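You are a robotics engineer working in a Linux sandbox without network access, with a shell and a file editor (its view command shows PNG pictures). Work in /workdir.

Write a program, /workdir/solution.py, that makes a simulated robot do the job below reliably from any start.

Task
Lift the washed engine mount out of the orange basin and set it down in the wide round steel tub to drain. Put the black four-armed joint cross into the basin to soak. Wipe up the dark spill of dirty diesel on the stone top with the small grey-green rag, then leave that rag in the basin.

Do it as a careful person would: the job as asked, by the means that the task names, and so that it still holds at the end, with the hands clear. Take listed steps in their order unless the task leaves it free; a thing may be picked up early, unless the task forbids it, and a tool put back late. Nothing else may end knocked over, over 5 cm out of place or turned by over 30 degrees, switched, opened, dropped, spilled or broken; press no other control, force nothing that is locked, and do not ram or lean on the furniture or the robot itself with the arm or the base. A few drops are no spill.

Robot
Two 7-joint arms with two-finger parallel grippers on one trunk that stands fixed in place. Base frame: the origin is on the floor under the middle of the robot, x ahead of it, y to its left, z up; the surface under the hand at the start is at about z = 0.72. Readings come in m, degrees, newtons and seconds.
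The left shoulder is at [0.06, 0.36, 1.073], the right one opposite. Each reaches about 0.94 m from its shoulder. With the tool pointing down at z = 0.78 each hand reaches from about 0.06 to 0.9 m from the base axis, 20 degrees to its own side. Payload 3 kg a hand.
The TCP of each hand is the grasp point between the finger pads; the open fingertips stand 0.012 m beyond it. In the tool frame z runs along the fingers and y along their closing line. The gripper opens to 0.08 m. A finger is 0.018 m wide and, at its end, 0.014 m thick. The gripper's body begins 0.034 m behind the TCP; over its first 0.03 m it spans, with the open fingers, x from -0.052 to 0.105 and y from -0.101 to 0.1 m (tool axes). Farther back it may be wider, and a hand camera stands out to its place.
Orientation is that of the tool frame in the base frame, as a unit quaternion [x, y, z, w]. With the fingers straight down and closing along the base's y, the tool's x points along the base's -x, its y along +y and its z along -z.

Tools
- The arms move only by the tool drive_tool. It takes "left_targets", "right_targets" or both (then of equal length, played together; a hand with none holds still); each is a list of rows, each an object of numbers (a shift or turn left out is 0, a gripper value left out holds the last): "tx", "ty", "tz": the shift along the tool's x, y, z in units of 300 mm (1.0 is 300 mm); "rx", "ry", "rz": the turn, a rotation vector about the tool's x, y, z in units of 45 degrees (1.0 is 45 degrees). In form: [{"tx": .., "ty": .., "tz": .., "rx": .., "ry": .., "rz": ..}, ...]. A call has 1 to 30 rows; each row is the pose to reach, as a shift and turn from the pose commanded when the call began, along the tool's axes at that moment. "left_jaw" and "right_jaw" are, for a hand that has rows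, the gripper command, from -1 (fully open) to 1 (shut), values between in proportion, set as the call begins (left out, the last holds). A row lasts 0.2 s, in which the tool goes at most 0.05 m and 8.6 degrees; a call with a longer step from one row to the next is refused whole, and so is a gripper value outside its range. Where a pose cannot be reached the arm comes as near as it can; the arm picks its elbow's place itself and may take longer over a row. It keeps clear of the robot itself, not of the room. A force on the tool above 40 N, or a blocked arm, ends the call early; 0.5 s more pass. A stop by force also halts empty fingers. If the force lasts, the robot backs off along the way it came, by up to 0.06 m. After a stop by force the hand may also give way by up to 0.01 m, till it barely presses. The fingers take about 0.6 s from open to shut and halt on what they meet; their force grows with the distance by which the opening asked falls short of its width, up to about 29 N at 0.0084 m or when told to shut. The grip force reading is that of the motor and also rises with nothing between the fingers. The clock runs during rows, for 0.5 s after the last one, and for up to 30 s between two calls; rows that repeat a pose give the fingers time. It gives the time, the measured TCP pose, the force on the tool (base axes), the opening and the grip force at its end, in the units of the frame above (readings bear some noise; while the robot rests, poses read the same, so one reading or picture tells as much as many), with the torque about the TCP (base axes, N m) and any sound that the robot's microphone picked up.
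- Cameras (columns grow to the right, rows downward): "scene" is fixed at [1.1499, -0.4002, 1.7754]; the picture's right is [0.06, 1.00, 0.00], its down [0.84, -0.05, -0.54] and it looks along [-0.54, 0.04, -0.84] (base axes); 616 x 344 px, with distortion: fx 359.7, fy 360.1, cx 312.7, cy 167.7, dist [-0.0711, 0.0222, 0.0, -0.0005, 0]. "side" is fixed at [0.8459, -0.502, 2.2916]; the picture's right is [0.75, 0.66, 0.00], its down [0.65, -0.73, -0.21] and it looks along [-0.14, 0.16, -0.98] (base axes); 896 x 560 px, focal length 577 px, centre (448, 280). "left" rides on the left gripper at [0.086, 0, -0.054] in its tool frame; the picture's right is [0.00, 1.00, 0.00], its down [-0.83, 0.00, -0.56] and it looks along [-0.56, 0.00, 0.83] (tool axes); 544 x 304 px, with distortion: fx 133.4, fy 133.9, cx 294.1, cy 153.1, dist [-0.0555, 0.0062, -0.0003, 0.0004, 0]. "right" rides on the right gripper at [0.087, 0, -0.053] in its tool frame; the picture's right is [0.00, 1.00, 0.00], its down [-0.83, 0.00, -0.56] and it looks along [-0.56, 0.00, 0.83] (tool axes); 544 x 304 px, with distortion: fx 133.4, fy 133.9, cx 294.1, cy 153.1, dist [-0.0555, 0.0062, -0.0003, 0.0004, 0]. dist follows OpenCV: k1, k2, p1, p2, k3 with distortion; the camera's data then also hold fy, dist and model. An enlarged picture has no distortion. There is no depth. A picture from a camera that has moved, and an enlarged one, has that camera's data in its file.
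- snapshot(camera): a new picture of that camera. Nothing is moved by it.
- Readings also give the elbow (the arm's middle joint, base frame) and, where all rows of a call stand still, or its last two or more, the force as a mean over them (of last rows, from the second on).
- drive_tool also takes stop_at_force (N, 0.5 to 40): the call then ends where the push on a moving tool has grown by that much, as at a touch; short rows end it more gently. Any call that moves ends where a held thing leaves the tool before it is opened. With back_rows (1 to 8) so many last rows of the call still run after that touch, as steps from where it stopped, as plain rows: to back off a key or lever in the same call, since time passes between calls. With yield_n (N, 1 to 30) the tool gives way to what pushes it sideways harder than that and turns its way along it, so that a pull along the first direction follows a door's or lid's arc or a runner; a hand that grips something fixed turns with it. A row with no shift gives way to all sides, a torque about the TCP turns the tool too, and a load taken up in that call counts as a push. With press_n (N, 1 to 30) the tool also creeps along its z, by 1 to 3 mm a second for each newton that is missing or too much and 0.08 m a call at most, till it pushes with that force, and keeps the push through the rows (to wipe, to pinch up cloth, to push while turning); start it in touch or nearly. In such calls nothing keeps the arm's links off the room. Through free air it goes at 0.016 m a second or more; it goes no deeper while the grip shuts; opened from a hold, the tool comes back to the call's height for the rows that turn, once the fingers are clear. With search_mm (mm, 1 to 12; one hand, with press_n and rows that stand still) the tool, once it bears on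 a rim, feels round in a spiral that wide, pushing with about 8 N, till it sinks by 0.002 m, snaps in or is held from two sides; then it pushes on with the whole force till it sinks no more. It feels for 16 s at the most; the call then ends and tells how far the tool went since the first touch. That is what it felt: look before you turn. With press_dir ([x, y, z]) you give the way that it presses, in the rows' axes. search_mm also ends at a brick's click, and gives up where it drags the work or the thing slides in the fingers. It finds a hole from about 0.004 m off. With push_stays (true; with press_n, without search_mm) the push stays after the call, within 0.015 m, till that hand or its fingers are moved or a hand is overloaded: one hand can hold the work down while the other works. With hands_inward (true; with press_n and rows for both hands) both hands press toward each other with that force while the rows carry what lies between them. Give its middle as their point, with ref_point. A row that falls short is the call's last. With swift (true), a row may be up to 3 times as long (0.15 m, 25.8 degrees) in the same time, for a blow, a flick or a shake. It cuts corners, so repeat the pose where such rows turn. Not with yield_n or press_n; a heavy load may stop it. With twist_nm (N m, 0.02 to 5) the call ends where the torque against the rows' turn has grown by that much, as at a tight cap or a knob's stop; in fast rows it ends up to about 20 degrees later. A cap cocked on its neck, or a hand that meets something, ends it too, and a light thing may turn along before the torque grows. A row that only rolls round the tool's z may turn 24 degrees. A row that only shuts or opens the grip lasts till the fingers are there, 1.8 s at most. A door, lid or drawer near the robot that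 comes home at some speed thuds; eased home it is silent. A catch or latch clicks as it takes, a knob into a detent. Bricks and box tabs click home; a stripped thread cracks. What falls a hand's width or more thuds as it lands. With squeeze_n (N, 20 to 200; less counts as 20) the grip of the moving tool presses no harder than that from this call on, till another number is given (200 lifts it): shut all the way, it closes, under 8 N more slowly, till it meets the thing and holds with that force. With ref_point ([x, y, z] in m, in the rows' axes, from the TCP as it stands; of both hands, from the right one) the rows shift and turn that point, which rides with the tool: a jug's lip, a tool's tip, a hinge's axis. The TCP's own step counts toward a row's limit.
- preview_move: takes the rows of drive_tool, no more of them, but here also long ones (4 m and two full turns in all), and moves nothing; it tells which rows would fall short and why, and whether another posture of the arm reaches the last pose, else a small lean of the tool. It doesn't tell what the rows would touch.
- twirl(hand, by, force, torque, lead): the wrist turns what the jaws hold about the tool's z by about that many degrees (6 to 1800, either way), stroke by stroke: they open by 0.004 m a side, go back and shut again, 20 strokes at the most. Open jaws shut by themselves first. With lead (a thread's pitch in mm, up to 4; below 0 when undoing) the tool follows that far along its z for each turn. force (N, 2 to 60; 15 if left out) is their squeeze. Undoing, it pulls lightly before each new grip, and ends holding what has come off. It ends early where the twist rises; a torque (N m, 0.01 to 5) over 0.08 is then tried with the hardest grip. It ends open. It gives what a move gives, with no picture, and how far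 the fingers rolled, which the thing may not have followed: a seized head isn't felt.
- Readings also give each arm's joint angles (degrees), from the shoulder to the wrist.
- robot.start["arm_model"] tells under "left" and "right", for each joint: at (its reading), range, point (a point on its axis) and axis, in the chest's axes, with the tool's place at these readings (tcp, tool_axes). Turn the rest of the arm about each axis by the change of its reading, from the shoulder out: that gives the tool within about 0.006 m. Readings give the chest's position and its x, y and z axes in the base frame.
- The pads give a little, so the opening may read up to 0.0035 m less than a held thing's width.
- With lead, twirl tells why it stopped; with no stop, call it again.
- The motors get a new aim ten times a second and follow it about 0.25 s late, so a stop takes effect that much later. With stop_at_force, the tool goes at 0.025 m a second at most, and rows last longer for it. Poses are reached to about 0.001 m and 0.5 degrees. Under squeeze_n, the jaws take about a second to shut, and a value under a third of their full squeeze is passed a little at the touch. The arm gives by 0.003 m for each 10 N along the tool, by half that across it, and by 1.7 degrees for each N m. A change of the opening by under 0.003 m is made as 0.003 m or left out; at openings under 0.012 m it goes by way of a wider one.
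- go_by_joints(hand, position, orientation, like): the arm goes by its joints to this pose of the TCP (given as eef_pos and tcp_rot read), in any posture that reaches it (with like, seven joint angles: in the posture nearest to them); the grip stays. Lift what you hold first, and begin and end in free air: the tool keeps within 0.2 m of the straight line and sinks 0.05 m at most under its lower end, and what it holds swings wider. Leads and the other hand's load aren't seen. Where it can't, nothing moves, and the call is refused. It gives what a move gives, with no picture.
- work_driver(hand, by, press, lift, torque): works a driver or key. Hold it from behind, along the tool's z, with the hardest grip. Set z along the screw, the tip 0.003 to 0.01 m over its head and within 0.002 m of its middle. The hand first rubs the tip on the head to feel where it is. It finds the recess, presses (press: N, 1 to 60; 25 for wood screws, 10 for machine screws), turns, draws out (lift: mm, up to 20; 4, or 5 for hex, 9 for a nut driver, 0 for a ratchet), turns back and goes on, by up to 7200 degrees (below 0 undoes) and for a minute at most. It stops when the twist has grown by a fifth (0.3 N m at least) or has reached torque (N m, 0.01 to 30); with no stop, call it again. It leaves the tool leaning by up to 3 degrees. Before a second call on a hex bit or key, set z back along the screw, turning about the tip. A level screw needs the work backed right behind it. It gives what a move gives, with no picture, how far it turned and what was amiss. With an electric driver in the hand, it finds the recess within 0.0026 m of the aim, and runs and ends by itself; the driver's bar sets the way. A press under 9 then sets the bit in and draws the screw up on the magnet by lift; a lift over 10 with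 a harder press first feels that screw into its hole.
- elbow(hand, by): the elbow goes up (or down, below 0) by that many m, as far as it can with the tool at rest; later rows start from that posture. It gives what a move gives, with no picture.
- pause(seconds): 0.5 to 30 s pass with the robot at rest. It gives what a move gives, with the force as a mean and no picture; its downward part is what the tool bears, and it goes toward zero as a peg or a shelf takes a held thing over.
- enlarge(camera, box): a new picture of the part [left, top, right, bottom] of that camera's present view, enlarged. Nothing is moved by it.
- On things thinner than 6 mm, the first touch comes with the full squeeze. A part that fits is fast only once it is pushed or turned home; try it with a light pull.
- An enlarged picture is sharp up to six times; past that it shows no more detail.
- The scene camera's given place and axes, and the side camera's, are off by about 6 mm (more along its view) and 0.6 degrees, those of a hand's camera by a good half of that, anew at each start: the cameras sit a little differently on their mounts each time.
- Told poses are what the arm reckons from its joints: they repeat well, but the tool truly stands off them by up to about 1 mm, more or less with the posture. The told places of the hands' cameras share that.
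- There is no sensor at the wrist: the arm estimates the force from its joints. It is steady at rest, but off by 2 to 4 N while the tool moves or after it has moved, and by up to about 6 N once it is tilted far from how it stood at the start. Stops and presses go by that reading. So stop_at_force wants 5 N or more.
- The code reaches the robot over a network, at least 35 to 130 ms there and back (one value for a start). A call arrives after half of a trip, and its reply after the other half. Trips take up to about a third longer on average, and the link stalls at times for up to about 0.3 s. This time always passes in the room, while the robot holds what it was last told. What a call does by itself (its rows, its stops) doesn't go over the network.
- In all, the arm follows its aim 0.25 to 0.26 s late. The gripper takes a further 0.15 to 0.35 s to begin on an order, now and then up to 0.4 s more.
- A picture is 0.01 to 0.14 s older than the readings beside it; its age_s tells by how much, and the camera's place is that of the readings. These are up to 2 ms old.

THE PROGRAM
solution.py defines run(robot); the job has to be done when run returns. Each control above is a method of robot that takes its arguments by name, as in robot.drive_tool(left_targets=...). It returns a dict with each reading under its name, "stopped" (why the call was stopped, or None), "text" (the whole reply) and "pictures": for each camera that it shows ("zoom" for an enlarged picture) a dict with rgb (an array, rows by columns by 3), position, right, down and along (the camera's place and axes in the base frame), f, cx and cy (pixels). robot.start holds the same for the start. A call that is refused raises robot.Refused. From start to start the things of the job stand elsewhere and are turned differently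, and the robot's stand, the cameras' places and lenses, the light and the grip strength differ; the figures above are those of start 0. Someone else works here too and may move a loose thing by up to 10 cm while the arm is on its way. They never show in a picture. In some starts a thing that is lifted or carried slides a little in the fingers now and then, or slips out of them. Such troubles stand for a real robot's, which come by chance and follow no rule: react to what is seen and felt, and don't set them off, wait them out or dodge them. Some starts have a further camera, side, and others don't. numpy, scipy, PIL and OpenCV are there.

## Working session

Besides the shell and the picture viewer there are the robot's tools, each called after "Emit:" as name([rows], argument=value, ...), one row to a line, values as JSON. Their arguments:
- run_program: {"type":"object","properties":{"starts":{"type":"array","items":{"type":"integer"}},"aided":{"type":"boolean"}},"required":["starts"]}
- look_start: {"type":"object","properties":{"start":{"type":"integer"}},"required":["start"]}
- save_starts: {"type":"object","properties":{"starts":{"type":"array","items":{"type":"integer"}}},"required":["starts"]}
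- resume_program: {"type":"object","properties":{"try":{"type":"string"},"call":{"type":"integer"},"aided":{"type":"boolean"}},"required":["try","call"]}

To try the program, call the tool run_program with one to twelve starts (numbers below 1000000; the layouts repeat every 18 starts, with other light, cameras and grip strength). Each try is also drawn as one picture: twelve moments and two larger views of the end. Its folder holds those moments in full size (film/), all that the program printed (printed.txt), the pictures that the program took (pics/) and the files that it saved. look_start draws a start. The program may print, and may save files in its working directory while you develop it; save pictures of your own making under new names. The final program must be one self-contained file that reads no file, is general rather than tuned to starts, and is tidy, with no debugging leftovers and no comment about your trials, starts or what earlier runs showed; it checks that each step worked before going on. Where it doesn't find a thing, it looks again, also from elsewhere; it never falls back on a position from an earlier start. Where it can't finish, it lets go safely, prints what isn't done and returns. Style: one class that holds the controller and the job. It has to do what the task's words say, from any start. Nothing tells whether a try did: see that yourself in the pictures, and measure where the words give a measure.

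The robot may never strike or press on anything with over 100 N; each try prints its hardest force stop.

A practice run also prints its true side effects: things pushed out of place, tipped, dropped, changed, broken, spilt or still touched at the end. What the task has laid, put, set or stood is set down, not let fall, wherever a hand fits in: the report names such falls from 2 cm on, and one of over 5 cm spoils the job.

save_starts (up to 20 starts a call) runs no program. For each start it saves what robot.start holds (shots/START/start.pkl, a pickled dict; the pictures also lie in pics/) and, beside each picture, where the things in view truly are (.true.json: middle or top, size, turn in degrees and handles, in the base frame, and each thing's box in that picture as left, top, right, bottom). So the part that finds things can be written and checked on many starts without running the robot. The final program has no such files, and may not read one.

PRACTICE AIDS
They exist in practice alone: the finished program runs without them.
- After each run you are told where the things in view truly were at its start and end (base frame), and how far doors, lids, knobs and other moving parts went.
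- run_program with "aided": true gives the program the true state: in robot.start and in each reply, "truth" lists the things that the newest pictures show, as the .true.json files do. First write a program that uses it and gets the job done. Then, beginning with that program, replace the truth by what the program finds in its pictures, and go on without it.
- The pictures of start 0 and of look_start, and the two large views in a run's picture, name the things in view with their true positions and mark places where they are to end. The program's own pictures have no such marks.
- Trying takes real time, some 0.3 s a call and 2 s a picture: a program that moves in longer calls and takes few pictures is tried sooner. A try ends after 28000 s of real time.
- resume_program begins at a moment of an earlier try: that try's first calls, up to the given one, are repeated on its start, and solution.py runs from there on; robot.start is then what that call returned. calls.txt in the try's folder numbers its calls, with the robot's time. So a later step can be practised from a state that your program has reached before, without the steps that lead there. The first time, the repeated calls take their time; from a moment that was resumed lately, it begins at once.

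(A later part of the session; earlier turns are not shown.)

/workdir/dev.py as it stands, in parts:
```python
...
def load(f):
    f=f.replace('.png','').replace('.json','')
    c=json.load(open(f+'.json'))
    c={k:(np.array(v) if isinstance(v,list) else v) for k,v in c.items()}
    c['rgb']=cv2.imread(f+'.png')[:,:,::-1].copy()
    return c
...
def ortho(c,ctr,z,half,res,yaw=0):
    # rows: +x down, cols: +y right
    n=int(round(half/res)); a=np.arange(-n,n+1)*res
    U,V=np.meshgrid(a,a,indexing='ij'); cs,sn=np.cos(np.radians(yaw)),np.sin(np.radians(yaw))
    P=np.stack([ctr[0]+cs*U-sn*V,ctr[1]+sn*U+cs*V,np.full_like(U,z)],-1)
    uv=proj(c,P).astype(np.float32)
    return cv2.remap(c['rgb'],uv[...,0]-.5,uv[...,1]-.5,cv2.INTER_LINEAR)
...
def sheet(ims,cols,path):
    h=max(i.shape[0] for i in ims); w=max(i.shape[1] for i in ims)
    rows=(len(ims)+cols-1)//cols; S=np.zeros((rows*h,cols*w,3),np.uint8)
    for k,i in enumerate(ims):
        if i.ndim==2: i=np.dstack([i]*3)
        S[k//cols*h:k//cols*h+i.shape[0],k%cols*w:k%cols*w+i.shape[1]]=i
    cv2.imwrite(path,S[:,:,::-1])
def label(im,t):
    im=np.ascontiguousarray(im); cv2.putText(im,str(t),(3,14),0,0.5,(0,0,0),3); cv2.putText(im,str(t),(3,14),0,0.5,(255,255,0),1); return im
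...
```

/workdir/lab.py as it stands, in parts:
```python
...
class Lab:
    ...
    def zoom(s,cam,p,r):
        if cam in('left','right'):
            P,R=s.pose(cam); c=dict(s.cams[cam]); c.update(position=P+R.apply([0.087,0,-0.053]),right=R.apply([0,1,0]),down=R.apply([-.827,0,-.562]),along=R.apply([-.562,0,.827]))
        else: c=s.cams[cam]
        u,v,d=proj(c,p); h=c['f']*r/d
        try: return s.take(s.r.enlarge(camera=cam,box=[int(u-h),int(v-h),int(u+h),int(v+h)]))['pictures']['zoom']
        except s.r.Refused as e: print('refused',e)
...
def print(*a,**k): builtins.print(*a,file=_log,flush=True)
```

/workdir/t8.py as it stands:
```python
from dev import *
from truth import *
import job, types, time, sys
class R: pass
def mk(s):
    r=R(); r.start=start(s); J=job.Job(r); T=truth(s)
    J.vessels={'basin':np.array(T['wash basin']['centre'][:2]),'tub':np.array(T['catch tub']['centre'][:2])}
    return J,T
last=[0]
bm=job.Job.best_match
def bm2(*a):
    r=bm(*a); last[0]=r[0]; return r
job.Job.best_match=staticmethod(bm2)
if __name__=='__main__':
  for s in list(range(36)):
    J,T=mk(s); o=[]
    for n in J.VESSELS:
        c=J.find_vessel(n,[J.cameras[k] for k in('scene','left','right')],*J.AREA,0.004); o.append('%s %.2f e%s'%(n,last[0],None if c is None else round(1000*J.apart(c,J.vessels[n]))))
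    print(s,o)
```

```bash
cd /workdir && cat t13.py; cat dev.py; cat tail.py; ls runs/022_start123 runs/022_start123/pics | head -80; cat runs/022_start123/calls.txt | head -140
```

```text
from t8 import *
import re
run=sys.argv[1]; d='runs/'+run; s=int(run.split('start')[1])%18
J,T=mk(s); L=open(d+'/log.txt').read()
views={k:np.array(eval(v)) for k,v in re.findall(r"'(left|scene|side)': '(\[[^\]]*\])'",L.split('spill=')[-1])}
print(views); ims=[]
c0=load(d+'/pics/000_scene')
for f in sorted(glob.glob(d+'/pics/*zoom.png')):
    p=load(f)
    cam='scene' if np.allclose(p['position'],c0['position'],atol=1e-3) else 'left' if p['position'][1]>0.2 else 'side' if p['position'][2]>1.6 else None
    if cam not in views: continue
    p['camera']=cam; c=views[cam]; g=J.grid(c,0.11,0.002)
    gr,wa,cl=J.tints(p,g,0.72); r=J.residue(p,c)
    a=cv2.resize(J.plan_view(p,J.grid(c,0.11,0.001),0.72)[0].astype(np.uint8),(222,222))
    b=cv2.resize(np.clip((gr-0.08*wa+0.01)/0.04*255,0,255).astype(np.uint8),(222,222),interpolation=0)
    ims.append(np.vstack([label(a,f'{f[-12:-9]} {cam} {len(r)}'),np.dstack([b]*3)]))
sheet(ims[:8],8,'v/a.png')
import json,cv2,numpy as np,glob
def load(f):
    f=f.replace('.png','').replace('.json','')
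    c=json.load(open(f+'.json'))
    c={k:(np.array(v) if isinstance(v,list) else v) for k,v in c.items()}
    c['rgb']=cv2.imread(f+'.png')[:,:,::-1].copy()
    return c
def proj(c,P):
    d=np.asarray(P,float)-c['position']; z=d@c['along']; zz=np.maximum(z,1e-3); x=d@c['right']/zz; y=d@c['down']/zz
    if 'dist' in c:
        k1,k2,p1,p2,k3=c['dist']; r=np.minimum(x*x+y*y,9); s=1+k1*r+k2*r*r+k3*r**3
        x,y=x*s+2*p1*x*y+p2*(r+2*x*x), y*s+p1*(r+2*y*y)+2*p2*x*y
    return np.stack([c['cx']+c['f']*x, c['cy']+c.get('fy',c['f'])*y],-1)
def ortho(c,ctr,z,half,res,yaw=0):
    # rows: +x down, cols: +y right
    n=int(round(half/res)); a=np.arange(-n,n+1)*res
    U,V=np.meshgrid(a,a,indexing='ij'); cs,sn=np.cos(np.radians(yaw)),np.sin(np.radians(yaw))
    P=np.stack([ctr[0]+cs*U-sn*V,ctr[1]+sn*U+cs*V,np.full_like(U,z)],-1)
    uv=proj(c,P).astype(np.float32)
    return cv2.remap(c['rgb'],uv[...,0]-.5,uv[...,1]-.5,cv2.INTER_LINEAR)
def grid(im,res,step=0.01):
    im=im.copy(); n=im.shape[0]//2; s=step/res
    for k in range(-int(n/s),int(n/s)+1):
        i=int(round(n+k*s)); col=(255,255,0) if k==0 else ((0,255,255) if k%5==0 else (0,255,0))
        im[i,::4]=col; im[::4,i]=col
    return im
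def sheet(ims,cols,path):
    h=max(i.shape[0] for i in ims); w=max(i.shape[1] for i in ims)
    rows=(len(ims)+cols-1)//cols; S=np.zeros((rows*h,cols*w,3),np.uint8)
    for k,i in enumerate(ims):
        if i.ndim==2: i=np.dstack([i]*3)
        S[k//cols*h:k//cols*h+i.shape[0],k%cols*w:k%cols*w+i.shape[1]]=i
    cv2.imwrite(path,S[:,:,::-1])
def label(im,t):
    im=np.ascontiguousarray(im); cv2.putText(im,str(t),(3,14),0,0.5,(0,0,0),3); cv2.putText(im,str(t),(3,14),0,0.5,(255,255,0),1); return im
import os
def dataset(pat='runs/01[01]_start*'):
    out=[]
    for d in sorted(glob.glob(pat)):
        zs=sorted(glob.glob(d+'/z*.json')); ps=sorted(glob.glob(d+'/pics/*zoom.png'))
        for z,p in zip(zs,ps):
            m=json.load(open(z)); m['file']=p; m['run']=d[5:]; m['T']={t['name']:t for t in m['truth'] or []}; m['k']=int(z[-7:-5]); out.append(m)
    return out


# ---- development tracing (not part of the final program)
import builtins as _b, time as _t, functools as _f, traceback as _tb
_log = open('log.txt', 'w')
def _fmt(x):
    if isinstance(x, dict): return '<pic %s>' % x.get('camera') if 'rgb' in x else '{..}'
    if isinstance(x, np.ndarray): return np.array2string(x, precision=3, suppress_small=True, separator=',').replace(' ', '') if x.size < 8 else '<%s>' % (x.shape,)
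    if isinstance(x, (list, tuple)): return '[' + ','.join(_fmt(i) for i in x[:3]) + (',..' if len(x) > 3 and not np.isscalar(x[0]) else ''.join(',' + _fmt(i) for i in x[3:6])) + ']'
    if isinstance(x, (float, np.floating)): return '%.3f' % x
    return str(x)[:90]
_depth = [0]
def _w(s): _b.print('  ' * _depth[0] + s, file=_log, flush=True)
def _trace(name, enter=False, state=False, args=True):
    raw = Job.__dict__[name]; static = isinstance(raw, staticmethod); fn = raw.__func__ if static else raw
    def g(*a, **k):
        shown = (' '.join(_fmt(i) for i in (a if static else a[1:])) + ' ' + ' '.join(f'{n}={_fmt(v)}' for n, v in k.items())) if args else ''
        if enter: _w(f'> {name} {shown}'); _depth[0] += 1
        try: r = fn(*a, **k)
        finally:
            if enter: _depth[0] -= 1
        s = ''
        if state:
            S = a[0].state; s = f" | t={S['time']:.1f} p={_fmt(a[0].pose())} F={S['right_wrist_force']} o={S['right_opening']} g={S['right_finger_force']}" + (' JAWSTOP passed its limit' if name == 'set_jaws' and S['stopped'] else '')
        _w(f"{'< ' if enter else ''}{name} {'' if enter else shown} -> {_fmt(r)}{s}")
        return r
    setattr(Job, name, staticmethod(g) if static else g)
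for _n in ('move_mount', 'soak_cross', 'wipe_spill', 'leave_rag', 'fetch', 'deliver', 'rub', 'locate', 'locate_spill', 'withdraw'): _trace(_n, enter=True)
for _n in ('drive', 'set_jaws'): _trace(_n, state=True)
for _n in ('find_vessel', 'find_mount', 'find_cross', 'find_rag', 'find_spill', 'residue', 'still_held', 'vessel_moved', 'unobstructed'): _trace(_n)
for _n in ('best_match', 'choose', 'reachable'): _trace(_n, args=False)
_run = run
def run(robot):
    job = Job(robot)
    try: job.work()
    except Exception: _w(_tb.format_exc()); _b.print(_tb.format_exc()[-600:])
    _w(f"END vessels={ {k: _fmt(v) for k, v in job.vessels.items()} } spill={ {k: _fmt(v) for k, v in job.spill_views.items()} } cpu={_t.process_time():.0f}")
    if 'spill' in job.places:
        pic = job.look('side' if 'side' in job.cameras else 'scene', job.places['spill'], 0.1)
        cv2.imwrite('spill_end.png', job.plan_view(pic, job.grid(job.places['spill'], 0.09, 0.0006), 0.72)[0][:, :, ::-1].astype(np.uint8))
runs/022_start123:
calls.txt
film
film.png
log.txt
pics
printed.txt
solution.py
spill_end.png

runs/022_start123/pics:
000_left.json
000_left.png
000_right.json
000_right.png
000_scene.json
000_scene.png
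000_side.json
000_side.png
002_zoom.json
002_zoom.png
003_zoom.json
003_zoom.png
004_zoom.json
004_zoom.png
006_right.json
006_right.png
009_right.json
009_right.png
012_zoom.json
012_zoom.png
016_zoom.json
016_zoom.png
021_zoom.json
021_zoom.png
032_scene.json
032_scene.png
033_left.json
033_left.png
038_scene.json
038_scene.png
039_left.json
039_left.png
043_zoom.json
043_zoom.png
047_zoom.json
047_zoom.png
049_zoom.json
049_zoom.png
052_zoom.json
052_zoom.png
055_zoom.json
055_zoom.png
060_zoom.json
060_zoom.png
069_scene.json
069_scene.png
070_left.json
070_left.png
076_scene.json
076_scene.png
077_left.json
077_left.png
080_zoom.json
080_zoom.png
083_zoom.json
083_zoom.png
086_zoom.json
086_zoom.png
089_zoom.json
089_zoom.png
094_zoom.json
094_zoom.png
110_zoom.json
110_zoom.png
133_zoom.json
133_zoom.png
136_zoom.json
136_zoom.png
140_zoom.json
1 2.6 s drive_tool
2 2.8 s enlarge
3 2.9 s enlarge
4 3.1 s enlarge
5 4.8 s drive_tool
6 5.0 s snapshot
7 7.7 s drive_tool
8 7.8 s snapshot
9 9.3 s drive_tool
10 12.2 s drive_tool
11 12.3 s enlarge
12 13.3 s preview_move
13 15.8 s drive_tool
14 15.9 s enlarge
15 16.4 s preview_move
16 17.2 s drive_tool
17 18.7 s drive_tool
18 18.8 s enlarge
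19 25.2 s drive_tool
20 26.6 s drive_tool
21 28.5 s drive_tool
22 31.9 s drive_tool
23 32.0 s preview_move
24 32.2 s preview_move
25 32.3 s preview_move
26 36.2 s drive_tool
27 36.4 s snapshot
28 36.6 s snapshot
29 43.0 s drive_tool
30 49.2 s drive_tool
31 49.3 s snapshot
32 49.5 s snapshot
33 52.0 s drive_tool
34 54.8 s drive_tool
35 55.0 s enlarge
36 58.1 s drive_tool
37 60.5 s drive_tool
38 60.7 s enlarge
39 63.6 s drive_tool
40 63.7 s enlarge
41 65.8 s drive_tool
42 66.0 s enlarge
43 66.7 s preview_move
44 68.2 s drive_tool
45 68.3 s enlarge
46 68.7 s preview_move
47 69.6 s drive_tool
48 73.2 s drive_tool
49 73.3 s enlarge
50 78.1 s drive_tool
51 79.3 s drive_tool
52 81.2 s drive_tool
53 84.0 s drive_tool
54 84.2 s preview_move
55 88.2 s drive_tool
56 88.4 s snapshot
57 88.5 s snapshot
58 95.2 s drive_tool
59 96.8 s drive_tool
60 102.5 s drive_tool
61 102.7 s snapshot
62 102.8 s snapshot
63 104.7 s drive_tool
64 106.8 s drive_tool
65 106.9 s enlarge
66 111.2 s drive_tool
67 111.4 s enlarge
68 112.9 s drive_tool
69 114.7 s drive_tool
70 114.8 s enlarge
71 115.1 s preview_move
72 116.5 s drive_tool
73 116.7 s enlarge
74 116.9 s preview_move
75 117.7 s drive_tool
76 119.6 s drive_tool
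77 119.7 s enlarge
78 124.6 s drive_tool
79 126.0 s drive_tool
80 129.2 s drive_tool
81 132.8 s drive_tool
82 133.1 s preview_move
83 134.5 s drive_tool
84 141.4 s drive_tool
85 145.8 s drive_tool
86 151.9 s drive_tool
87 153.7 s drive_tool
88 155.3 s drive_tool
89 155.5 s enlarge
90 157.3 s drive_tool
91 158.6 s drive_tool
92 163.4 s drive_tool
93 168.4 s drive_tool
94 173.4 s drive_tool
95 178.3 s drive_tool
96 183.1 s drive_tool
97 188.0 s drive_tool
98 192.8 s drive_tool
99 197.6 s drive_tool
100 202.5 s drive_tool
101 207.3 s drive_tool
102 212.2 s drive_tool
103 213.8 s drive_tool
104 216.1 s drive_tool
105 218.5 s drive_tool
106 218.6 s enlarge
107 218.9 s preview_move
108 220.5 s drive_tool
109 220.7 s enlarge
110 220.9 s preview_move
111 221.7 s drive_tool
112 223.6 s drive_tool
113 223.7 s enlarge
114 228.6 s drive_tool
115 230.0 s drive_tool
116 232.3 s drive_tool
117 235.9 s drive_tool
118 239.2 s drive_tool
119 239.3 s enlarge
120 239.4 s enlarge
121 239.6 s enlarge
122 239.8 s preview_move
123 243.0 s drive_tool
124 243.2 s snapshot
125 243.3 s snapshot
126 250.0 s drive_tool
127 253.1 s drive_tool
128 259.1 s drive_tool
129 259.2 s snapshot
130 259.4 s snapshot
131 261.3 s drive_tool
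132 265.6 s drive_tool
133 265.8 s enlarge
134 267.8 s drive_tool
135 270.3 s drive_tool
136 270.4 s enlarge
```

```bash
cd /workdir && cp job.py solution.py && python -c "import ast;ast.parse(open('solution.py').read());print('ok')" && grep -nE "open\(|truth|imwrite|log\.txt" solution.py; md5sum solution.py; wc -l solution.py
```

```text
ok
1d78381bf5842df3c963989a47bce1f6  solution.py
841 solution.py
```

Emit:
run_program(starts=[2001,2002,2003,2004,2005,2006,2007,2008,2009,2010,2011,2012])

```text
start 2001: the program ran to its end; ended at 255 s after 131 calls; force stops 0; side effects: none; picture: runs/023_start2001/film.png
truly, at the start (base frame, m): engine mount middle [0.617, -0.657, 0.793], turned 120.0 degrees; catch tub middle [0.7, -0.27, 0.76], turned -90.0 degrees; universal joint cross middle [0.388, -0.344, 0.733], turned 155.0 degrees; wash basin middle [0.57, -0.66, 0.789], turned -90.0 degrees; small rag middle [0.422, 0.025, 0.729], its own corners [[0.389, -0.015, 0.72], [0.391, -0.015, 0.72], [0.39, -0.016, 0.723], [0.39, -0.012, 0.728]], 23% lying open; stud nut middle [0.61, -0.62, 0.832], turned 120.0 degrees; mount bracket middle [0.55, 0.106, 0.745], turned -90.0 degrees; stud nut middle [0.646, -0.682, 0.832], turned 120.0 degrees; emery paper middle [0.507, -0.632, 0.734], its own corners [[0.501, -0.662, 0.724], [0.538, -0.629, 0.724], [0.512, -0.603, 0.724], [0.475, -0.636, 0.73]], 85% lying open
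truly, at the end (base frame, m): engine mount middle [0.701, -0.249, 0.793], turned -180.0 degrees; catch tub middle [0.7, -0.27, 0.76], turned -90.0 degrees; universal joint cross middle [0.614, -0.681, 0.737], turned 142.0 degrees; wash basin middle [0.57, -0.66, 0.789], turned -90.0 degrees; small rag middle [0.574, -0.616, 0.737], its own corners [[0.521, -0.64, 0.732], [0.522, -0.641, 0.731], [0.523, -0.641, 0.732], [0.524, -0.633, 0.739]], 21% lying open; pebble middle [0.484, 0.671, 0.952], turned 42.0 degrees

start 2002: the program ran to its end; ended at 260 s after 131 calls; force stops 0; side effects: none; picture: runs/023_start2002/film.png
truly, at the start (base frame, m): engine mount middle [0.717, -0.687, 0.793], turned 120.0 degrees; catch tub middle [0.732, -0.209, 0.76], turned -177.0 degrees; universal joint cross middle [0.396, -0.384, 0.733], turned 104.0 degrees; wash basin middle [0.67, -0.69, 0.789], turned -90.0 degrees; small rag middle [0.522, 0.025, 0.729], its own corners [[0.489, -0.015, 0.72], [0.491, -0.015, 0.72], [0.49, -0.016, 0.723], [0.49, -0.012, 0.728]], 23% lying open; mount bracket middle [0.65, 0.076, 0.745], turned -90.0 degrees
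truly, at the end (base frame, m): engine mount middle [0.734, -0.188, 0.793], turned -179.0 degrees; catch tub middle [0.732, -0.209, 0.76], turned -177.0 degrees; universal joint cross middle [0.708, -0.701, 0.737], turned 135.0 degrees; wash basin middle [0.67, -0.69, 0.789], turned -90.0 degrees; small rag middle [0.668, -0.64, 0.74], its own corners [[0.691, -0.687, 0.748], [0.694, -0.685, 0.749], [0.694, -0.685, 0.749], [0.685, -0.69, 0.749]], 19% lying open

start 2003: the program ran to its end; ended at 271 s after 146 calls; force stops 0; side effects: none; picture: runs/023_start2003/film.png
truly, at the start (base frame, m): engine mount middle [0.617, -0.46, 0.793], turned 120.0 degrees; catch tub middle [0.704, -0.02, 0.76], turned 90.0 degrees; universal joint cross middle [0.34, -0.273, 0.733], turned -90.0 degrees; wash basin middle [0.57, -0.463, 0.789], turned -90.0 degrees; small rag middle [0.422, 0.025, 0.729], its own corners [[0.389, -0.015, 0.72], [0.391, -0.015, 0.72], [0.39, -0.016, 0.723], [0.39, -0.012, 0.728]], 23% lying open; stud nut middle [0.61, -0.423, 0.832], turned 120.0 degrees; emery paper middle [0.508, -0.436, 0.734], its own corners [[0.501, -0.465, 0.724], [0.538, -0.432, 0.724], [0.512, -0.406, 0.724], [0.475, -0.439, 0.73]], 83% lying open; stud nut middle [0.646, -0.485, 0.832], turned 120.0 degrees; wash rag middle [0.529, -0.554, 0.733], its own corners [[0.5, -0.582, 0.75], [0.561, -0.584, 0.741], [0.559, -0.524, 0.724], [0.497, -0.523, 0.729]], 96% lying open
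truly, at the end (base frame, m): engine mount middle [0.7, 0.003, 0.793], turned 180.0 degrees; catch tub middle [0.704, -0.02, 0.76], turned 89.0 degrees; universal joint cross middle [0.614, -0.483, 0.737], turned -38.0 degrees; wash basin middle [0.57, -0.463, 0.789], turned -90.0 degrees; small rag middle [0.575, -0.414, 0.736], its own corners [[0.527, -0.438, 0.729], [0.528, -0.44, 0.729], [0.525, -0.439, 0.731], [0.525, -0.436, 0.736]], 20% lying open; pebble middle [0.484, 0.671, 0.952], turned 42.0 degrees; emery paper middle [0.506, -0.435, 0.733], its own corners [[0.5, -0.465, 0.724], [0.538, -0.432, 0.724], [0.508, -0.404, 0.724], [0.473, -0.439, 0.731]], 88% lying open; mount bracket middle [0.55, 0.303, 0.745], turned -90.0 degrees; wash rag middle [0.529, -0.554, 0.733], its own corners [[0.5, -0.582, 0.75], [0.561, -0.584, 0.741], [0.559, -0.524, 0.724], [0.497, -0.523, 0.729]], 96% lying open

start 2004: the program ran to its end; ended at 276 s after 144 calls; force stops 1, the hardest at 40 N; side effects: none; picture: runs/023_start2004/film.png
truly, at the start (base frame, m): engine mount middle [0.756, -0.617, 0.793], turned 120.0 degrees; catch tub middle [0.674, -0.148, 0.76], turned 90.0 degrees; universal joint cross middle [0.39, -0.54, 0.733], turned 111.0 degrees; wash basin middle [0.709, -0.62, 0.789], turned -90.0 degrees; small rag middle [0.422, -0.075, 0.729], its own corners [[0.389, -0.115, 0.72], [0.391, -0.115, 0.72], [0.39, -0.116, 0.723], [0.39, -0.112, 0.728]], 23% lying open
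truly, at the end (base frame, m): engine mount middle [0.672, -0.133, 0.793], turned -180.0 degrees; catch tub middle [0.674, -0.148, 0.76], turned 90.0 degrees; universal joint cross middle [0.745, -0.636, 0.737], turned 45.0 degrees; wash basin middle [0.709, -0.62, 0.789], turned -90.0 degrees; small rag middle [0.706, -0.574, 0.741], its own corners [[0.732, -0.62, 0.748], [0.733, -0.619, 0.749], [0.732, -0.62, 0.749], [0.72, -0.627, 0.747]], 19% lying open; pebble middle [0.484, 0.571, 0.952], turned 42.0 degrees; big rag middle [0.48, 0.683, 0.956], its own corners [[0.397, 0.683, 0.945], [0.396, 0.683, 0.945], [0.395, 0.684, 0.946], [0.397, 0.684, 0.949]], 21% lying open; open spanner middle [0.558, 0.666, 0.948], turned 178.0 degrees

start 2005: the program ran to its end; ended at 266 s after 131 calls; force stops 0; side effects: none; picture: runs/023_start2005/film.png
truly, at the start (base frame, m): engine mount middle [0.717, -0.467, 0.793], turned 120.0 degrees; catch tub middle [0.8, -0.08, 0.76], turned -90.0 degrees; universal joint cross middle [0.301, -0.194, 0.733], turned -30.0 degrees; wash basin middle [0.67, -0.47, 0.789], turned -90.0 degrees; small rag middle [0.422, 0.075, 0.729], its own corners [[0.389, 0.035, 0.72], [0.391, 0.035, 0.72], [0.39, 0.034, 0.723], [0.39, 0.038, 0.728]], 23% lying open; stud nut middle [0.71, -0.43, 0.832], turned 120.0 degrees
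truly, at the end (base frame, m): engine mount middle [0.798, -0.058, 0.793], turned -180.0 degrees; catch tub middle [0.8, -0.08, 0.76], turned -90.0 degrees; universal joint cross middle [0.712, -0.482, 0.737], turned -45.0 degrees; wash basin middle [0.67, -0.47, 0.789], turned -90.0 degrees; small rag middle [0.679, -0.42, 0.737], its own corners [[0.656, -0.469, 0.724], [0.657, -0.469, 0.724], [0.655, -0.47, 0.725], [0.651, -0.467, 0.733]], 20% lying open

start 2006: the program ran to its end; ended at 263 s after 133 calls; force stops 0; side effects: none; picture: runs/023_start2006/film.png
truly, at the start (base frame, m): engine mount middle [0.753, -0.467, 0.793], turned 120.0 degrees; catch tub middle [0.731, -0.036, 0.76], turned 170.0 degrees; universal joint cross middle [0.354, -0.286, 0.733], turned 138.0 degrees; wash basin middle [0.706, -0.47, 0.789], turned -90.0 degrees; small rag middle [0.472, 0.075, 0.729], its own corners [[0.439, 0.035, 0.72], [0.441, 0.035, 0.72], [0.44, 0.034, 0.723], [0.44, 0.038, 0.728]], 23% lying open; stud nut middle [0.746, -0.43, 0.832], turned 120.0 degrees; emery paper middle [0.644, -0.442, 0.734], its own corners [[0.637, -0.471, 0.724], [0.675, -0.439, 0.724], [0.65, -0.413, 0.724], [0.612, -0.445, 0.73]], 84% lying open; stud nut middle [0.782, -0.492, 0.832], turned 120.0 degrees
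truly, at the end (base frame, m): engine mount middle [0.733, -0.016, 0.793], turned -180.0 degrees; catch tub middle [0.731, -0.036, 0.76], turned 169.0 degrees; universal joint cross middle [0.747, -0.482, 0.737], turned 135.0 degrees; wash basin middle [0.706, -0.47, 0.789], turned -90.0 degrees; small rag middle [0.709, -0.422, 0.739], its own corners [[0.737, -0.464, 0.748], [0.738, -0.463, 0.748], [0.735, -0.471, 0.75], [0.729, -0.473, 0.751]], 19% lying open

start 2007: the program ran to its end; ended at 260 s after 131 calls; force stops 0; side effects: none; picture: runs/023_start2007/film.png
truly, at the start (base frame, m): engine mount middle [0.797, -0.617, 0.793], turned 120.0 degrees; catch tub middle [0.799, -0.189, 0.76], turned 98.0 degrees; universal joint cross middle [0.426, -0.53, 0.733], turned -139.0 degrees; wash basin middle [0.75, -0.62, 0.789], turned -90.0 degrees; small rag middle [0.522, -0.075, 0.729], its own corners [[0.489, -0.115, 0.72], [0.491, -0.115, 0.72], [0.49, -0.116, 0.723], [0.49, -0.112, 0.728]], 23% lying open
truly, at the end (base frame, m): engine mount middle [0.793, -0.169, 0.793], turned -180.0 degrees; catch tub middle [0.799, -0.189, 0.76], turned 98.0 degrees; universal joint cross middle [0.79, -0.634, 0.737], turned -135.0 degrees; wash basin middle [0.75, -0.62, 0.789], turned -90.0 degrees; small rag middle [0.75, -0.574, 0.74], its own corners [[0.778, -0.616, 0.748], [0.78, -0.615, 0.749], [0.778, -0.617, 0.749], [0.767, -0.625, 0.75]], 18% lying open; pebble middle [0.584, 0.571, 0.952], turned 42.0 degrees

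start 2008: the program ran to its end; ended at 266 s after 131 calls; force stops 0; side effects: none; picture: runs/023_start2008/film.png
truly, at the start (base frame, m): engine mount middle [0.617, -0.656, 0.793], turned 120.0 degrees; catch tub middle [0.656, -0.25, 0.76], turned -85.0 degrees; universal joint cross middle [0.34, -0.469, 0.733], turned -90.0 degrees; wash basin middle [0.57, -0.659, 0.789], turned -90.0 degrees; small rag middle [0.422, 0.025, 0.729], its own corners [[0.389, -0.015, 0.72], [0.391, -0.015, 0.72], [0.39, -0.016, 0.723], [0.39, -0.012, 0.728]], 23% lying open; stud nut middle [0.61, -0.619, 0.832], turned 120.0 degrees; stud nut middle [0.646, -0.681, 0.832], turned 120.0 degrees; emery paper middle [0.507, -0.632, 0.734], its own corners [[0.501, -0.661, 0.724], [0.538, -0.628, 0.724], [0.512, -0.602, 0.724], [0.475, -0.636, 0.73]], 85% lying open; mount bracket middle [0.55, 0.107, 0.745], turned -90.0 degrees; wash rag middle [0.529, -0.75, 0.733], its own corners [[0.5, -0.777, 0.75], [0.562, -0.78, 0.74], [0.559, -0.72, 0.724], [0.497, -0.719, 0.729]], 96% lying open
truly, at the end (base frame, m): engine mount middle [0.656, -0.236, 0.793], turned -180.0 degrees; catch tub middle [0.656, -0.25, 0.76], turned -85.0 degrees; universal joint cross middle [0.605, -0.67, 0.737], turned -45.0 degrees; wash basin middle [0.57, -0.659, 0.789], turned -90.0 degrees; small rag middle [0.565, -0.608, 0.741], its own corners [[0.591, -0.653, 0.748], [0.592, -0.652, 0.749], [0.591, -0.655, 0.749], [0.583, -0.66, 0.749]], 18% lying open; pebble middle [0.484, 0.671, 0.952], turned 42.0 degrees; stud nut middle [0.62, -0.223, 0.832], turned -180.0 degrees

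start 2009: the program ran to its end; ended at 266 s after 134 calls; force stops 0; side effects: none; picture: runs/023_start2009/film.png
truly, at the start (base frame, m): engine mount middle [0.617, -0.549, 0.793], turned 120.0 degrees; catch tub middle [0.7, -0.162, 0.76], turned -90.0 degrees; universal joint cross middle [0.364, -0.239, 0.733], turned -77.0 degrees; wash basin middle [0.57, -0.552, 0.789], turned -90.0 degrees; small rag middle [0.422, 0.025, 0.729], its own corners [[0.389, -0.015, 0.72], [0.391, -0.015, 0.72], [0.39, -0.016, 0.723], [0.39, -0.012, 0.728]], 23% lying open; stud nut middle [0.61, -0.512, 0.832], turned 120.0 degrees; stud nut middle [0.646, -0.574, 0.832], turned 120.0 degrees; emery paper middle [0.507, -0.525, 0.734], its own corners [[0.501, -0.554, 0.724], [0.538, -0.521, 0.724], [0.512, -0.495, 0.724], [0.475, -0.528, 0.73]], 83% lying open
truly, at the end (base frame, m): engine mount middle [0.702, -0.145, 0.793], turned -180.0 degrees; catch tub middle [0.7, -0.162, 0.76], turned -90.0 degrees; universal joint cross middle [0.606, -0.566, 0.737], turned -45.0 degrees; wash basin middle [0.57, -0.552, 0.789], turned -90.0 degrees; small rag middle [0.565, -0.507, 0.74], its own corners [[0.585, -0.558, 0.748], [0.587, -0.557, 0.748], [0.586, -0.558, 0.748], [0.579, -0.56, 0.748]], 19% lying open; pebble middle [0.484, 0.671, 0.952], turned 42.0 degrees; emery paper middle [0.507, -0.525, 0.734], its own corners [[0.501, -0.554, 0.724], [0.538, -0.521, 0.724], [0.512, -0.495, 0.724], [0.475, -0.528, 0.73]], 83% lying open

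start 2010: the program ran to its end; ended at 282 s after 147 calls; force stops 0; side effects: none; picture: runs/023_start2010/film.png
truly, at the start (base frame, m): engine mount middle [0.617, -0.598, 0.793], turned 120.0 degrees; catch tub middle [0.702, -0.128, 0.76], turned 90.0 degrees; universal joint cross middle [0.455, -0.287, 0.733], turned -118.0 degrees; wash basin middle [0.57, -0.601, 0.789], turned -90.0 degrees; small rag middle [0.422, 0.075, 0.729], its own corners [[0.389, 0.035, 0.72], [0.391, 0.035, 0.72], [0.39, 0.034, 0.723], [0.39, 0.038, 0.728]], 23% lying open; stud nut middle [0.61, -0.561, 0.832], turned 120.0 degrees; emery paper middle [0.507, -0.574, 0.734], its own corners [[0.5, -0.603, 0.724], [0.538, -0.57, 0.724], [0.512, -0.544, 0.724], [0.475, -0.577, 0.73]], 83% lying open; stud nut middle [0.646, -0.623, 0.832], turned 120.0 degrees; mount bracket middle [0.55, 0.166, 0.745], turned -90.0 degrees; wash rag middle [0.529, -0.692, 0.733], its own corners [[0.5, -0.72, 0.75], [0.561, -0.722, 0.741], [0.559, -0.662, 0.724], [0.497, -0.661, 0.729]], 96% lying open
truly, at the end (base frame, m): engine mount middle [0.703, -0.109, 0.793], turned -180.0 degrees; catch tub middle [0.702, -0.128, 0.76], turned 90.0 degrees; universal joint cross middle [0.611, -0.616, 0.737], turned -135.0 degrees; wash basin middle [0.57, -0.601, 0.789], turned -90.0 degrees; small rag middle [0.573, -0.555, 0.742], its own corners [[0.598, -0.605, 0.751], [0.6, -0.604, 0.752], [0.599, -0.606, 0.752], [0.595, -0.607, 0.753]], 18% lying open; emery paper middle [0.507, -0.574, 0.734], its own corners [[0.5, -0.603, 0.724], [0.538, -0.57, 0.724], [0.512, -0.544, 0.724], [0.475, -0.577, 0.73]], 83% lying open

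start 2011: the program ran to its end; ended at 254 s after 131 calls; force stops 0; side effects: none; picture: runs/023_start2011/film.png
truly, at the start (base frame, m): engine mount middle [0.667, -0.607, 0.793], turned 120.0 degrees; catch tub middle [0.75, -0.22, 0.76], turned -90.0 degrees; universal joint cross middle [0.485, -0.267, 0.733], turned -22.0 degrees; wash basin middle [0.62, -0.61, 0.789], turned -90.0 degrees; small rag middle [0.472, 0.025, 0.729], its own corners [[0.439, -0.015, 0.72], [0.441, -0.015, 0.72], [0.44, -0.016, 0.723], [0.44, -0.012, 0.728]], 23% lying open; stud nut middle [0.66, -0.57, 0.832], turned 120.0 degrees; emery paper middle [0.557, -0.583, 0.734], its own corners [[0.551, -0.612, 0.724], [0.588, -0.579, 0.724], [0.562, -0.553, 0.724], [0.525, -0.586, 0.73]], 83% lying open; stud nut middle [0.696, -0.632, 0.832], turned 120.0 degrees; wash rag middle [0.579, -0.701, 0.733], its own corners [[0.55, -0.729, 0.75], [0.612, -0.731, 0.74], [0.609, -0.671, 0.724], [0.547, -0.67, 0.729]], 97% lying open
truly, at the end (base frame, m): engine mount middle [0.748, -0.205, 0.793], turned -180.0 degrees; catch tub middle [0.75, -0.22, 0.76], turned -90.0 degrees; universal joint cross middle [0.658, -0.625, 0.737], turned -45.0 degrees; wash basin middle [0.62, -0.61, 0.789], turned -90.0 degrees; small rag middle [0.618, -0.565, 0.74], its own corners [[0.641, -0.615, 0.748], [0.641, -0.614, 0.749], [0.641, -0.615, 0.749], [0.635, -0.618, 0.748]], 19% lying open; pebble middle [0.534, 0.671, 0.952], turned 42.0 degrees

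start 2012: the program ran to its end; ended at 266 s after 137 calls; force stops 0; side effects: none; picture: runs/023_start2012/film.png
truly, at the start (base frame, m): engine mount middle [0.617, -0.519, 0.793], turned 120.0 degrees; catch tub middle [0.7, -0.132, 0.76], turned -90.0 degrees; universal joint cross middle [0.34, -0.332, 0.733], turned -90.0 degrees; wash basin middle [0.57, -0.522, 0.789], turned -90.0 degrees; small rag middle [0.422, -0.025, 0.729], its own corners [[0.389, -0.065, 0.72], [0.391, -0.065, 0.72], [0.39, -0.066, 0.723], [0.39, -0.062, 0.728]], 23% lying open; stud nut middle [0.61, -0.482, 0.832], turned 120.0 degrees; stud nut middle [0.646, -0.544, 0.832], turned 120.0 degrees; emery paper middle [0.507, -0.495, 0.734], its own corners [[0.501, -0.524, 0.724], [0.538, -0.491, 0.724], [0.512, -0.465, 0.724], [0.475, -0.498, 0.73]], 82% lying open; wash rag middle [0.529, -0.613, 0.733], its own corners [[0.5, -0.64, 0.75], [0.561, -0.643, 0.741], [0.559, -0.583, 0.724], [0.497, -0.582, 0.729]], 95% lying open
truly, at the end (base frame, m): engine mount middle [0.703, -0.114, 0.793], turned -180.0 degrees; catch tub middle [0.7, -0.132, 0.76], turned -90.0 degrees; universal joint cross middle [0.61, -0.535, 0.737], turned -45.0 degrees; wash basin middle [0.57, -0.522, 0.789], turned -90.0 degrees; small rag middle [0.574, -0.476, 0.736], its own corners [[0.555, -0.529, 0.724], [0.556, -0.529, 0.725], [0.554, -0.529, 0.726], [0.551, -0.525, 0.731]], 20% lying open; pebble middle [0.484, 0.621, 0.952], turned 42.0 degrees; emery paper middle [0.505, -0.494, 0.734], its own corners [[0.5, -0.524, 0.724], [0.537, -0.49, 0.724], [0.508, -0.464, 0.724], [0.473, -0.499, 0.731]], 87% lying open
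```

```bash
cd /workdir && for d in runs/023_start*; do echo "$d printed: [$(cat $d/printed.txt)]"; done; ls runs/023_start2001/film; cat > fin.py <<'E'
import sys
from dev import *
run=sys.argv[1]
rag=dict(a.split('=') for a in sys.argv[2:])
cols=[]
for d in sorted(glob.glob(f'runs/{run}_start*')):
    s=d.split('start')[1]
    r=eval(rag[s]); c=np.array([r[0]-0.023,r[1]-0.147])
    P=[load(f) for f in sorted(glob.glob(d+'/pics/*zoom.png'))]
    F=sorted(glob.glob(d+'/pics/*zoom.png'))
    left=[(f,p) for f,p in zip(F,P) if p['position'][1]>0.2]
    ims=[label(ortho(p,c,0.72,0.08,0.0007),f'{s} {f[-12:-9]}') for f,p in (left[0],left[-1])]
    c0=load(d+'/pics/000_scene')
    fixed=[(f,p) for f,p in zip(F,P) if p['position'][2]>1.6]
    f,p=fixed[-1]
    ims.append(label(ortho(p,c,0.72,0.08,0.0007),f'{s} {f[-12:-9]} fixed'))
    cols.append(np.vstack(ims))
sheet(cols,6,'v/s.png')
E
python fin.py 023 2001=0.422,0.025 2002=0.522,0.025 2003=0.422,0.025 2004=0.422,-0.075 2005=0.422,0.075 2006=0.472,0.075 2007=0.522,-0.075 2008=0.422,0.025 2009=0.422,0.025 2010=0.422,0.075 2011=0.472,0.025 2012=0.422,-0.025
```

```text
runs/023_start2001 printed: []
runs/023_start2002 printed: []
runs/023_start2003 printed: []
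runs/023_start2004 printed: []
runs/023_start2005 printed: []
runs/023_start2006 printed: []
runs/023_start2007 printed: []
runs/023_start2008 printed: []
runs/023_start2009 printed: []
runs/023_start2010 printed: []
runs/023_start2011 printed: []
runs/023_start2012 printed: []
00_0s.png
01_19s.png
02_36s.png
03_48s.png
04_70s.png
05_87s.png
06_108s.png
07_131s.png
08_162s.png
09_195s.png
10_230s.png
11_255s.png
```

View /workdir/v/s.png

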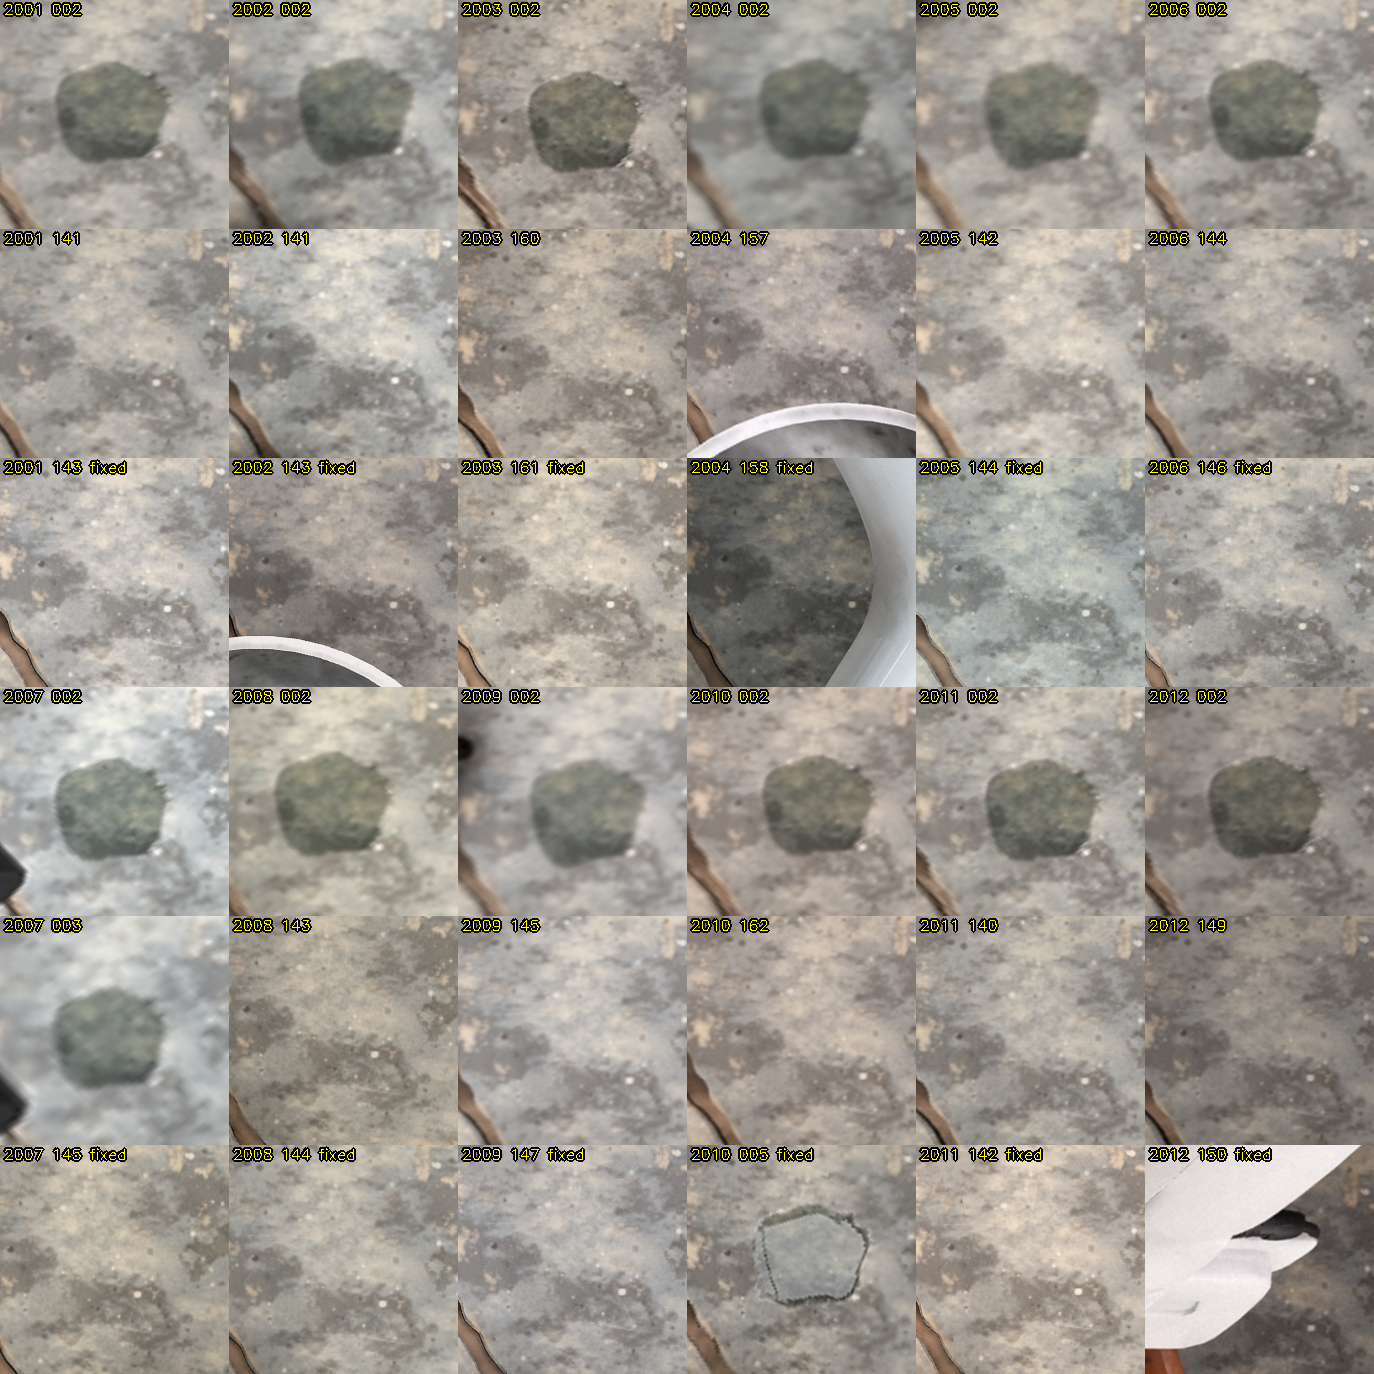

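```bash
cd /workdir && cat > seq.py <<'E'
import sys,glob,re
for d in sorted(glob.glob(f'runs/{sys.argv[1]}_start*')):
    L=[l.split() for l in open(d+'/calls.txt')]
    print(d[-4:],''.join({'drive_tool':'d','enlarge':'E','snapshot':'S','preview_move':'p'}[l[3]] for l in L))
E
python seq.py 023; cat sh.py; ls runs/023_start2004/pics | grep png | tr '\n' ' '
```

```text
2001 dEEEdSdSddEpdEpddEddddpdSSddSSddEddEdEpdEpddEddddpdSSdddSSddEdEddEpdEpddEddddpddddddEddddddddddddddddEpdEpddEdddddEEEpdSSdddSSddEdd
2002 dEEEdSdSddEpdEpddEddddpdSSddSSddEddEdEpdEpddEddddpdSSdddSSddEdEddEpdEpddEddddpddddddEddddddddddddddddEpdEpddEdddddEEEpdSSdddSSddEdd
2003 dEEEEdSdSddEpdEpddEddddpdSSddSSddEddEdEdEpdEpddEdddddEpdEpddEddddpdSSdddSSddEdEddEpdEpddEddddpddddddEddddddddddddddddEpdEpddEdddddEEpdSSdddSSddEdd
2004 dEEEdSdSddEpdEpddEddddpdSSddSSddEddEdEdEpdEpddEdddEpdEpddEddddpdSSdddSSddEdEddEpdEpddEddddpddddddEddddddddddddddddEpdEpddEdddddEEEpdSSdddSSddEdd
2005 dEEEdSdSddEpdEpddEddddpdSSddSSddEddEdEpdEpddEddddpdSSdddSSddEdEddEpdEpddEddddpddddddEddddddddddddddddEpdEpddEdddddEEEpdSSdddSSddEdd
2006 dEEEdSdSddEpdEpddEddddpdSSddSSddEddEdEdEpdEpddEddddpdSSdddSSddEdEddEpdEpddEddddpddddddEddddddddddddddddEpdEpddEdddddEEEpdSSdddSSddEdd
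2007 dEEEEEdSdSddEpdEpddEddddpdSSddSSddEddEdEpdEpddEddddpdSSdddSSddEdEddEpdEpddEddddpddddddEddddddddddddddddEpdEpddEdddddEpdSSdddSSddEdd
2008 dEEEdSdSddEpdEpddEddddpdSSddSSddEddEdEpdEpddEddddpdSSdddSSddEdEddEpdEpddEddddpddddddEddddddddddddddddEpdEpddEdddddEEEpdSSdddSSddEdd
2009 dEEEEdSdSddEpdEpddEddddpdSSddSSddEddEdEdEpdEpddEddddpdSSdddSSddEdEddEpdEpddEddddpddddddEddddddddddddddddEpdEpddEdddddEEEpdSSdddSSddEdd
2010 dEEEEdSdSddEpdEpddEddddpdSSddSSddEddEdEdEpdEpddEddddddEpdEpddEddddpdSSdddSSddEdEddEpdEpddEddddpddddddEddddddddddddddddEpdEpddEdddddEEpdSSdddSSddEdd
2011 dEEEdSdSddEpdEpddEddddpdSSddSSddEddEdEpdEpddEddddpdSSdddSSddEdEddEpdEpddEddddpddddddEddddddddddddddddEpdEpddEdddddEEEpdSSdddSSddEdd
2012 dEEEEdSdSddEpdEpddEddddpdSSddSSddEddEdEdEpppdEppddEddddpdSSddddSSddEdEddEpdEpddEddddpddddddEddddddddddddddddEpdEpddEdddddEEpdSSdddSSddEdd
import sys,glob,os
from dev import *
d=glob.glob(f'runs/{sys.argv[1]}*')[0]; cols=int(sys.argv[2]); w=int(sys.argv[3])
fs=sorted(glob.glob(d+'/pics/*.png')); 
if len(sys.argv)>4: fs=[f for f in fs if os.path.basename(f)[:3] in [a.zfill(3) for a in sys.argv[4:]]]
else: fs=[f for f in fs if not os.path.basename(f).startswith('000')]
ims=[]
for f in fs:
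    i=cv2.imread(f)[:,:,::-1]; ims.append(label(cv2.resize(i,(w,int(w*0.57)),interpolation=cv2.INTER_AREA),os.path.basename(f)[:-4]))
sheet(ims,cols,'v/a.png')
000_left.png 000_right.png 000_scene.png 000_side.png 002_zoom.png 003_zoom.png 004_zoom.png 007_right.png 009_right.png 013_zoom.png 016_zoom.png 021_zoom.png 031_scene.png 032_left.png 037_scene.png 038_left.png 041_zoom.png 045_zoom.png 048_zoom.png 050_zoom.png 053_zoom.png 058_zoom.png 063_zoom.png 067_zoom.png 071_zoom.png 080_scene.png 081_left.png 087_scene.png 088_left.png 091_zoom.png 094_zoom.png 097_zoom.png 100_zoom.png 105_zoom.png 120_zoom.png 142_zoom.png 145_zoom.png 149_zoom.png 156_zoom.png 157_zoom.png 158_zoom.png 161_scene.png 162_left.png 167_scene.png 168_left.png 171_zoom.png 
```

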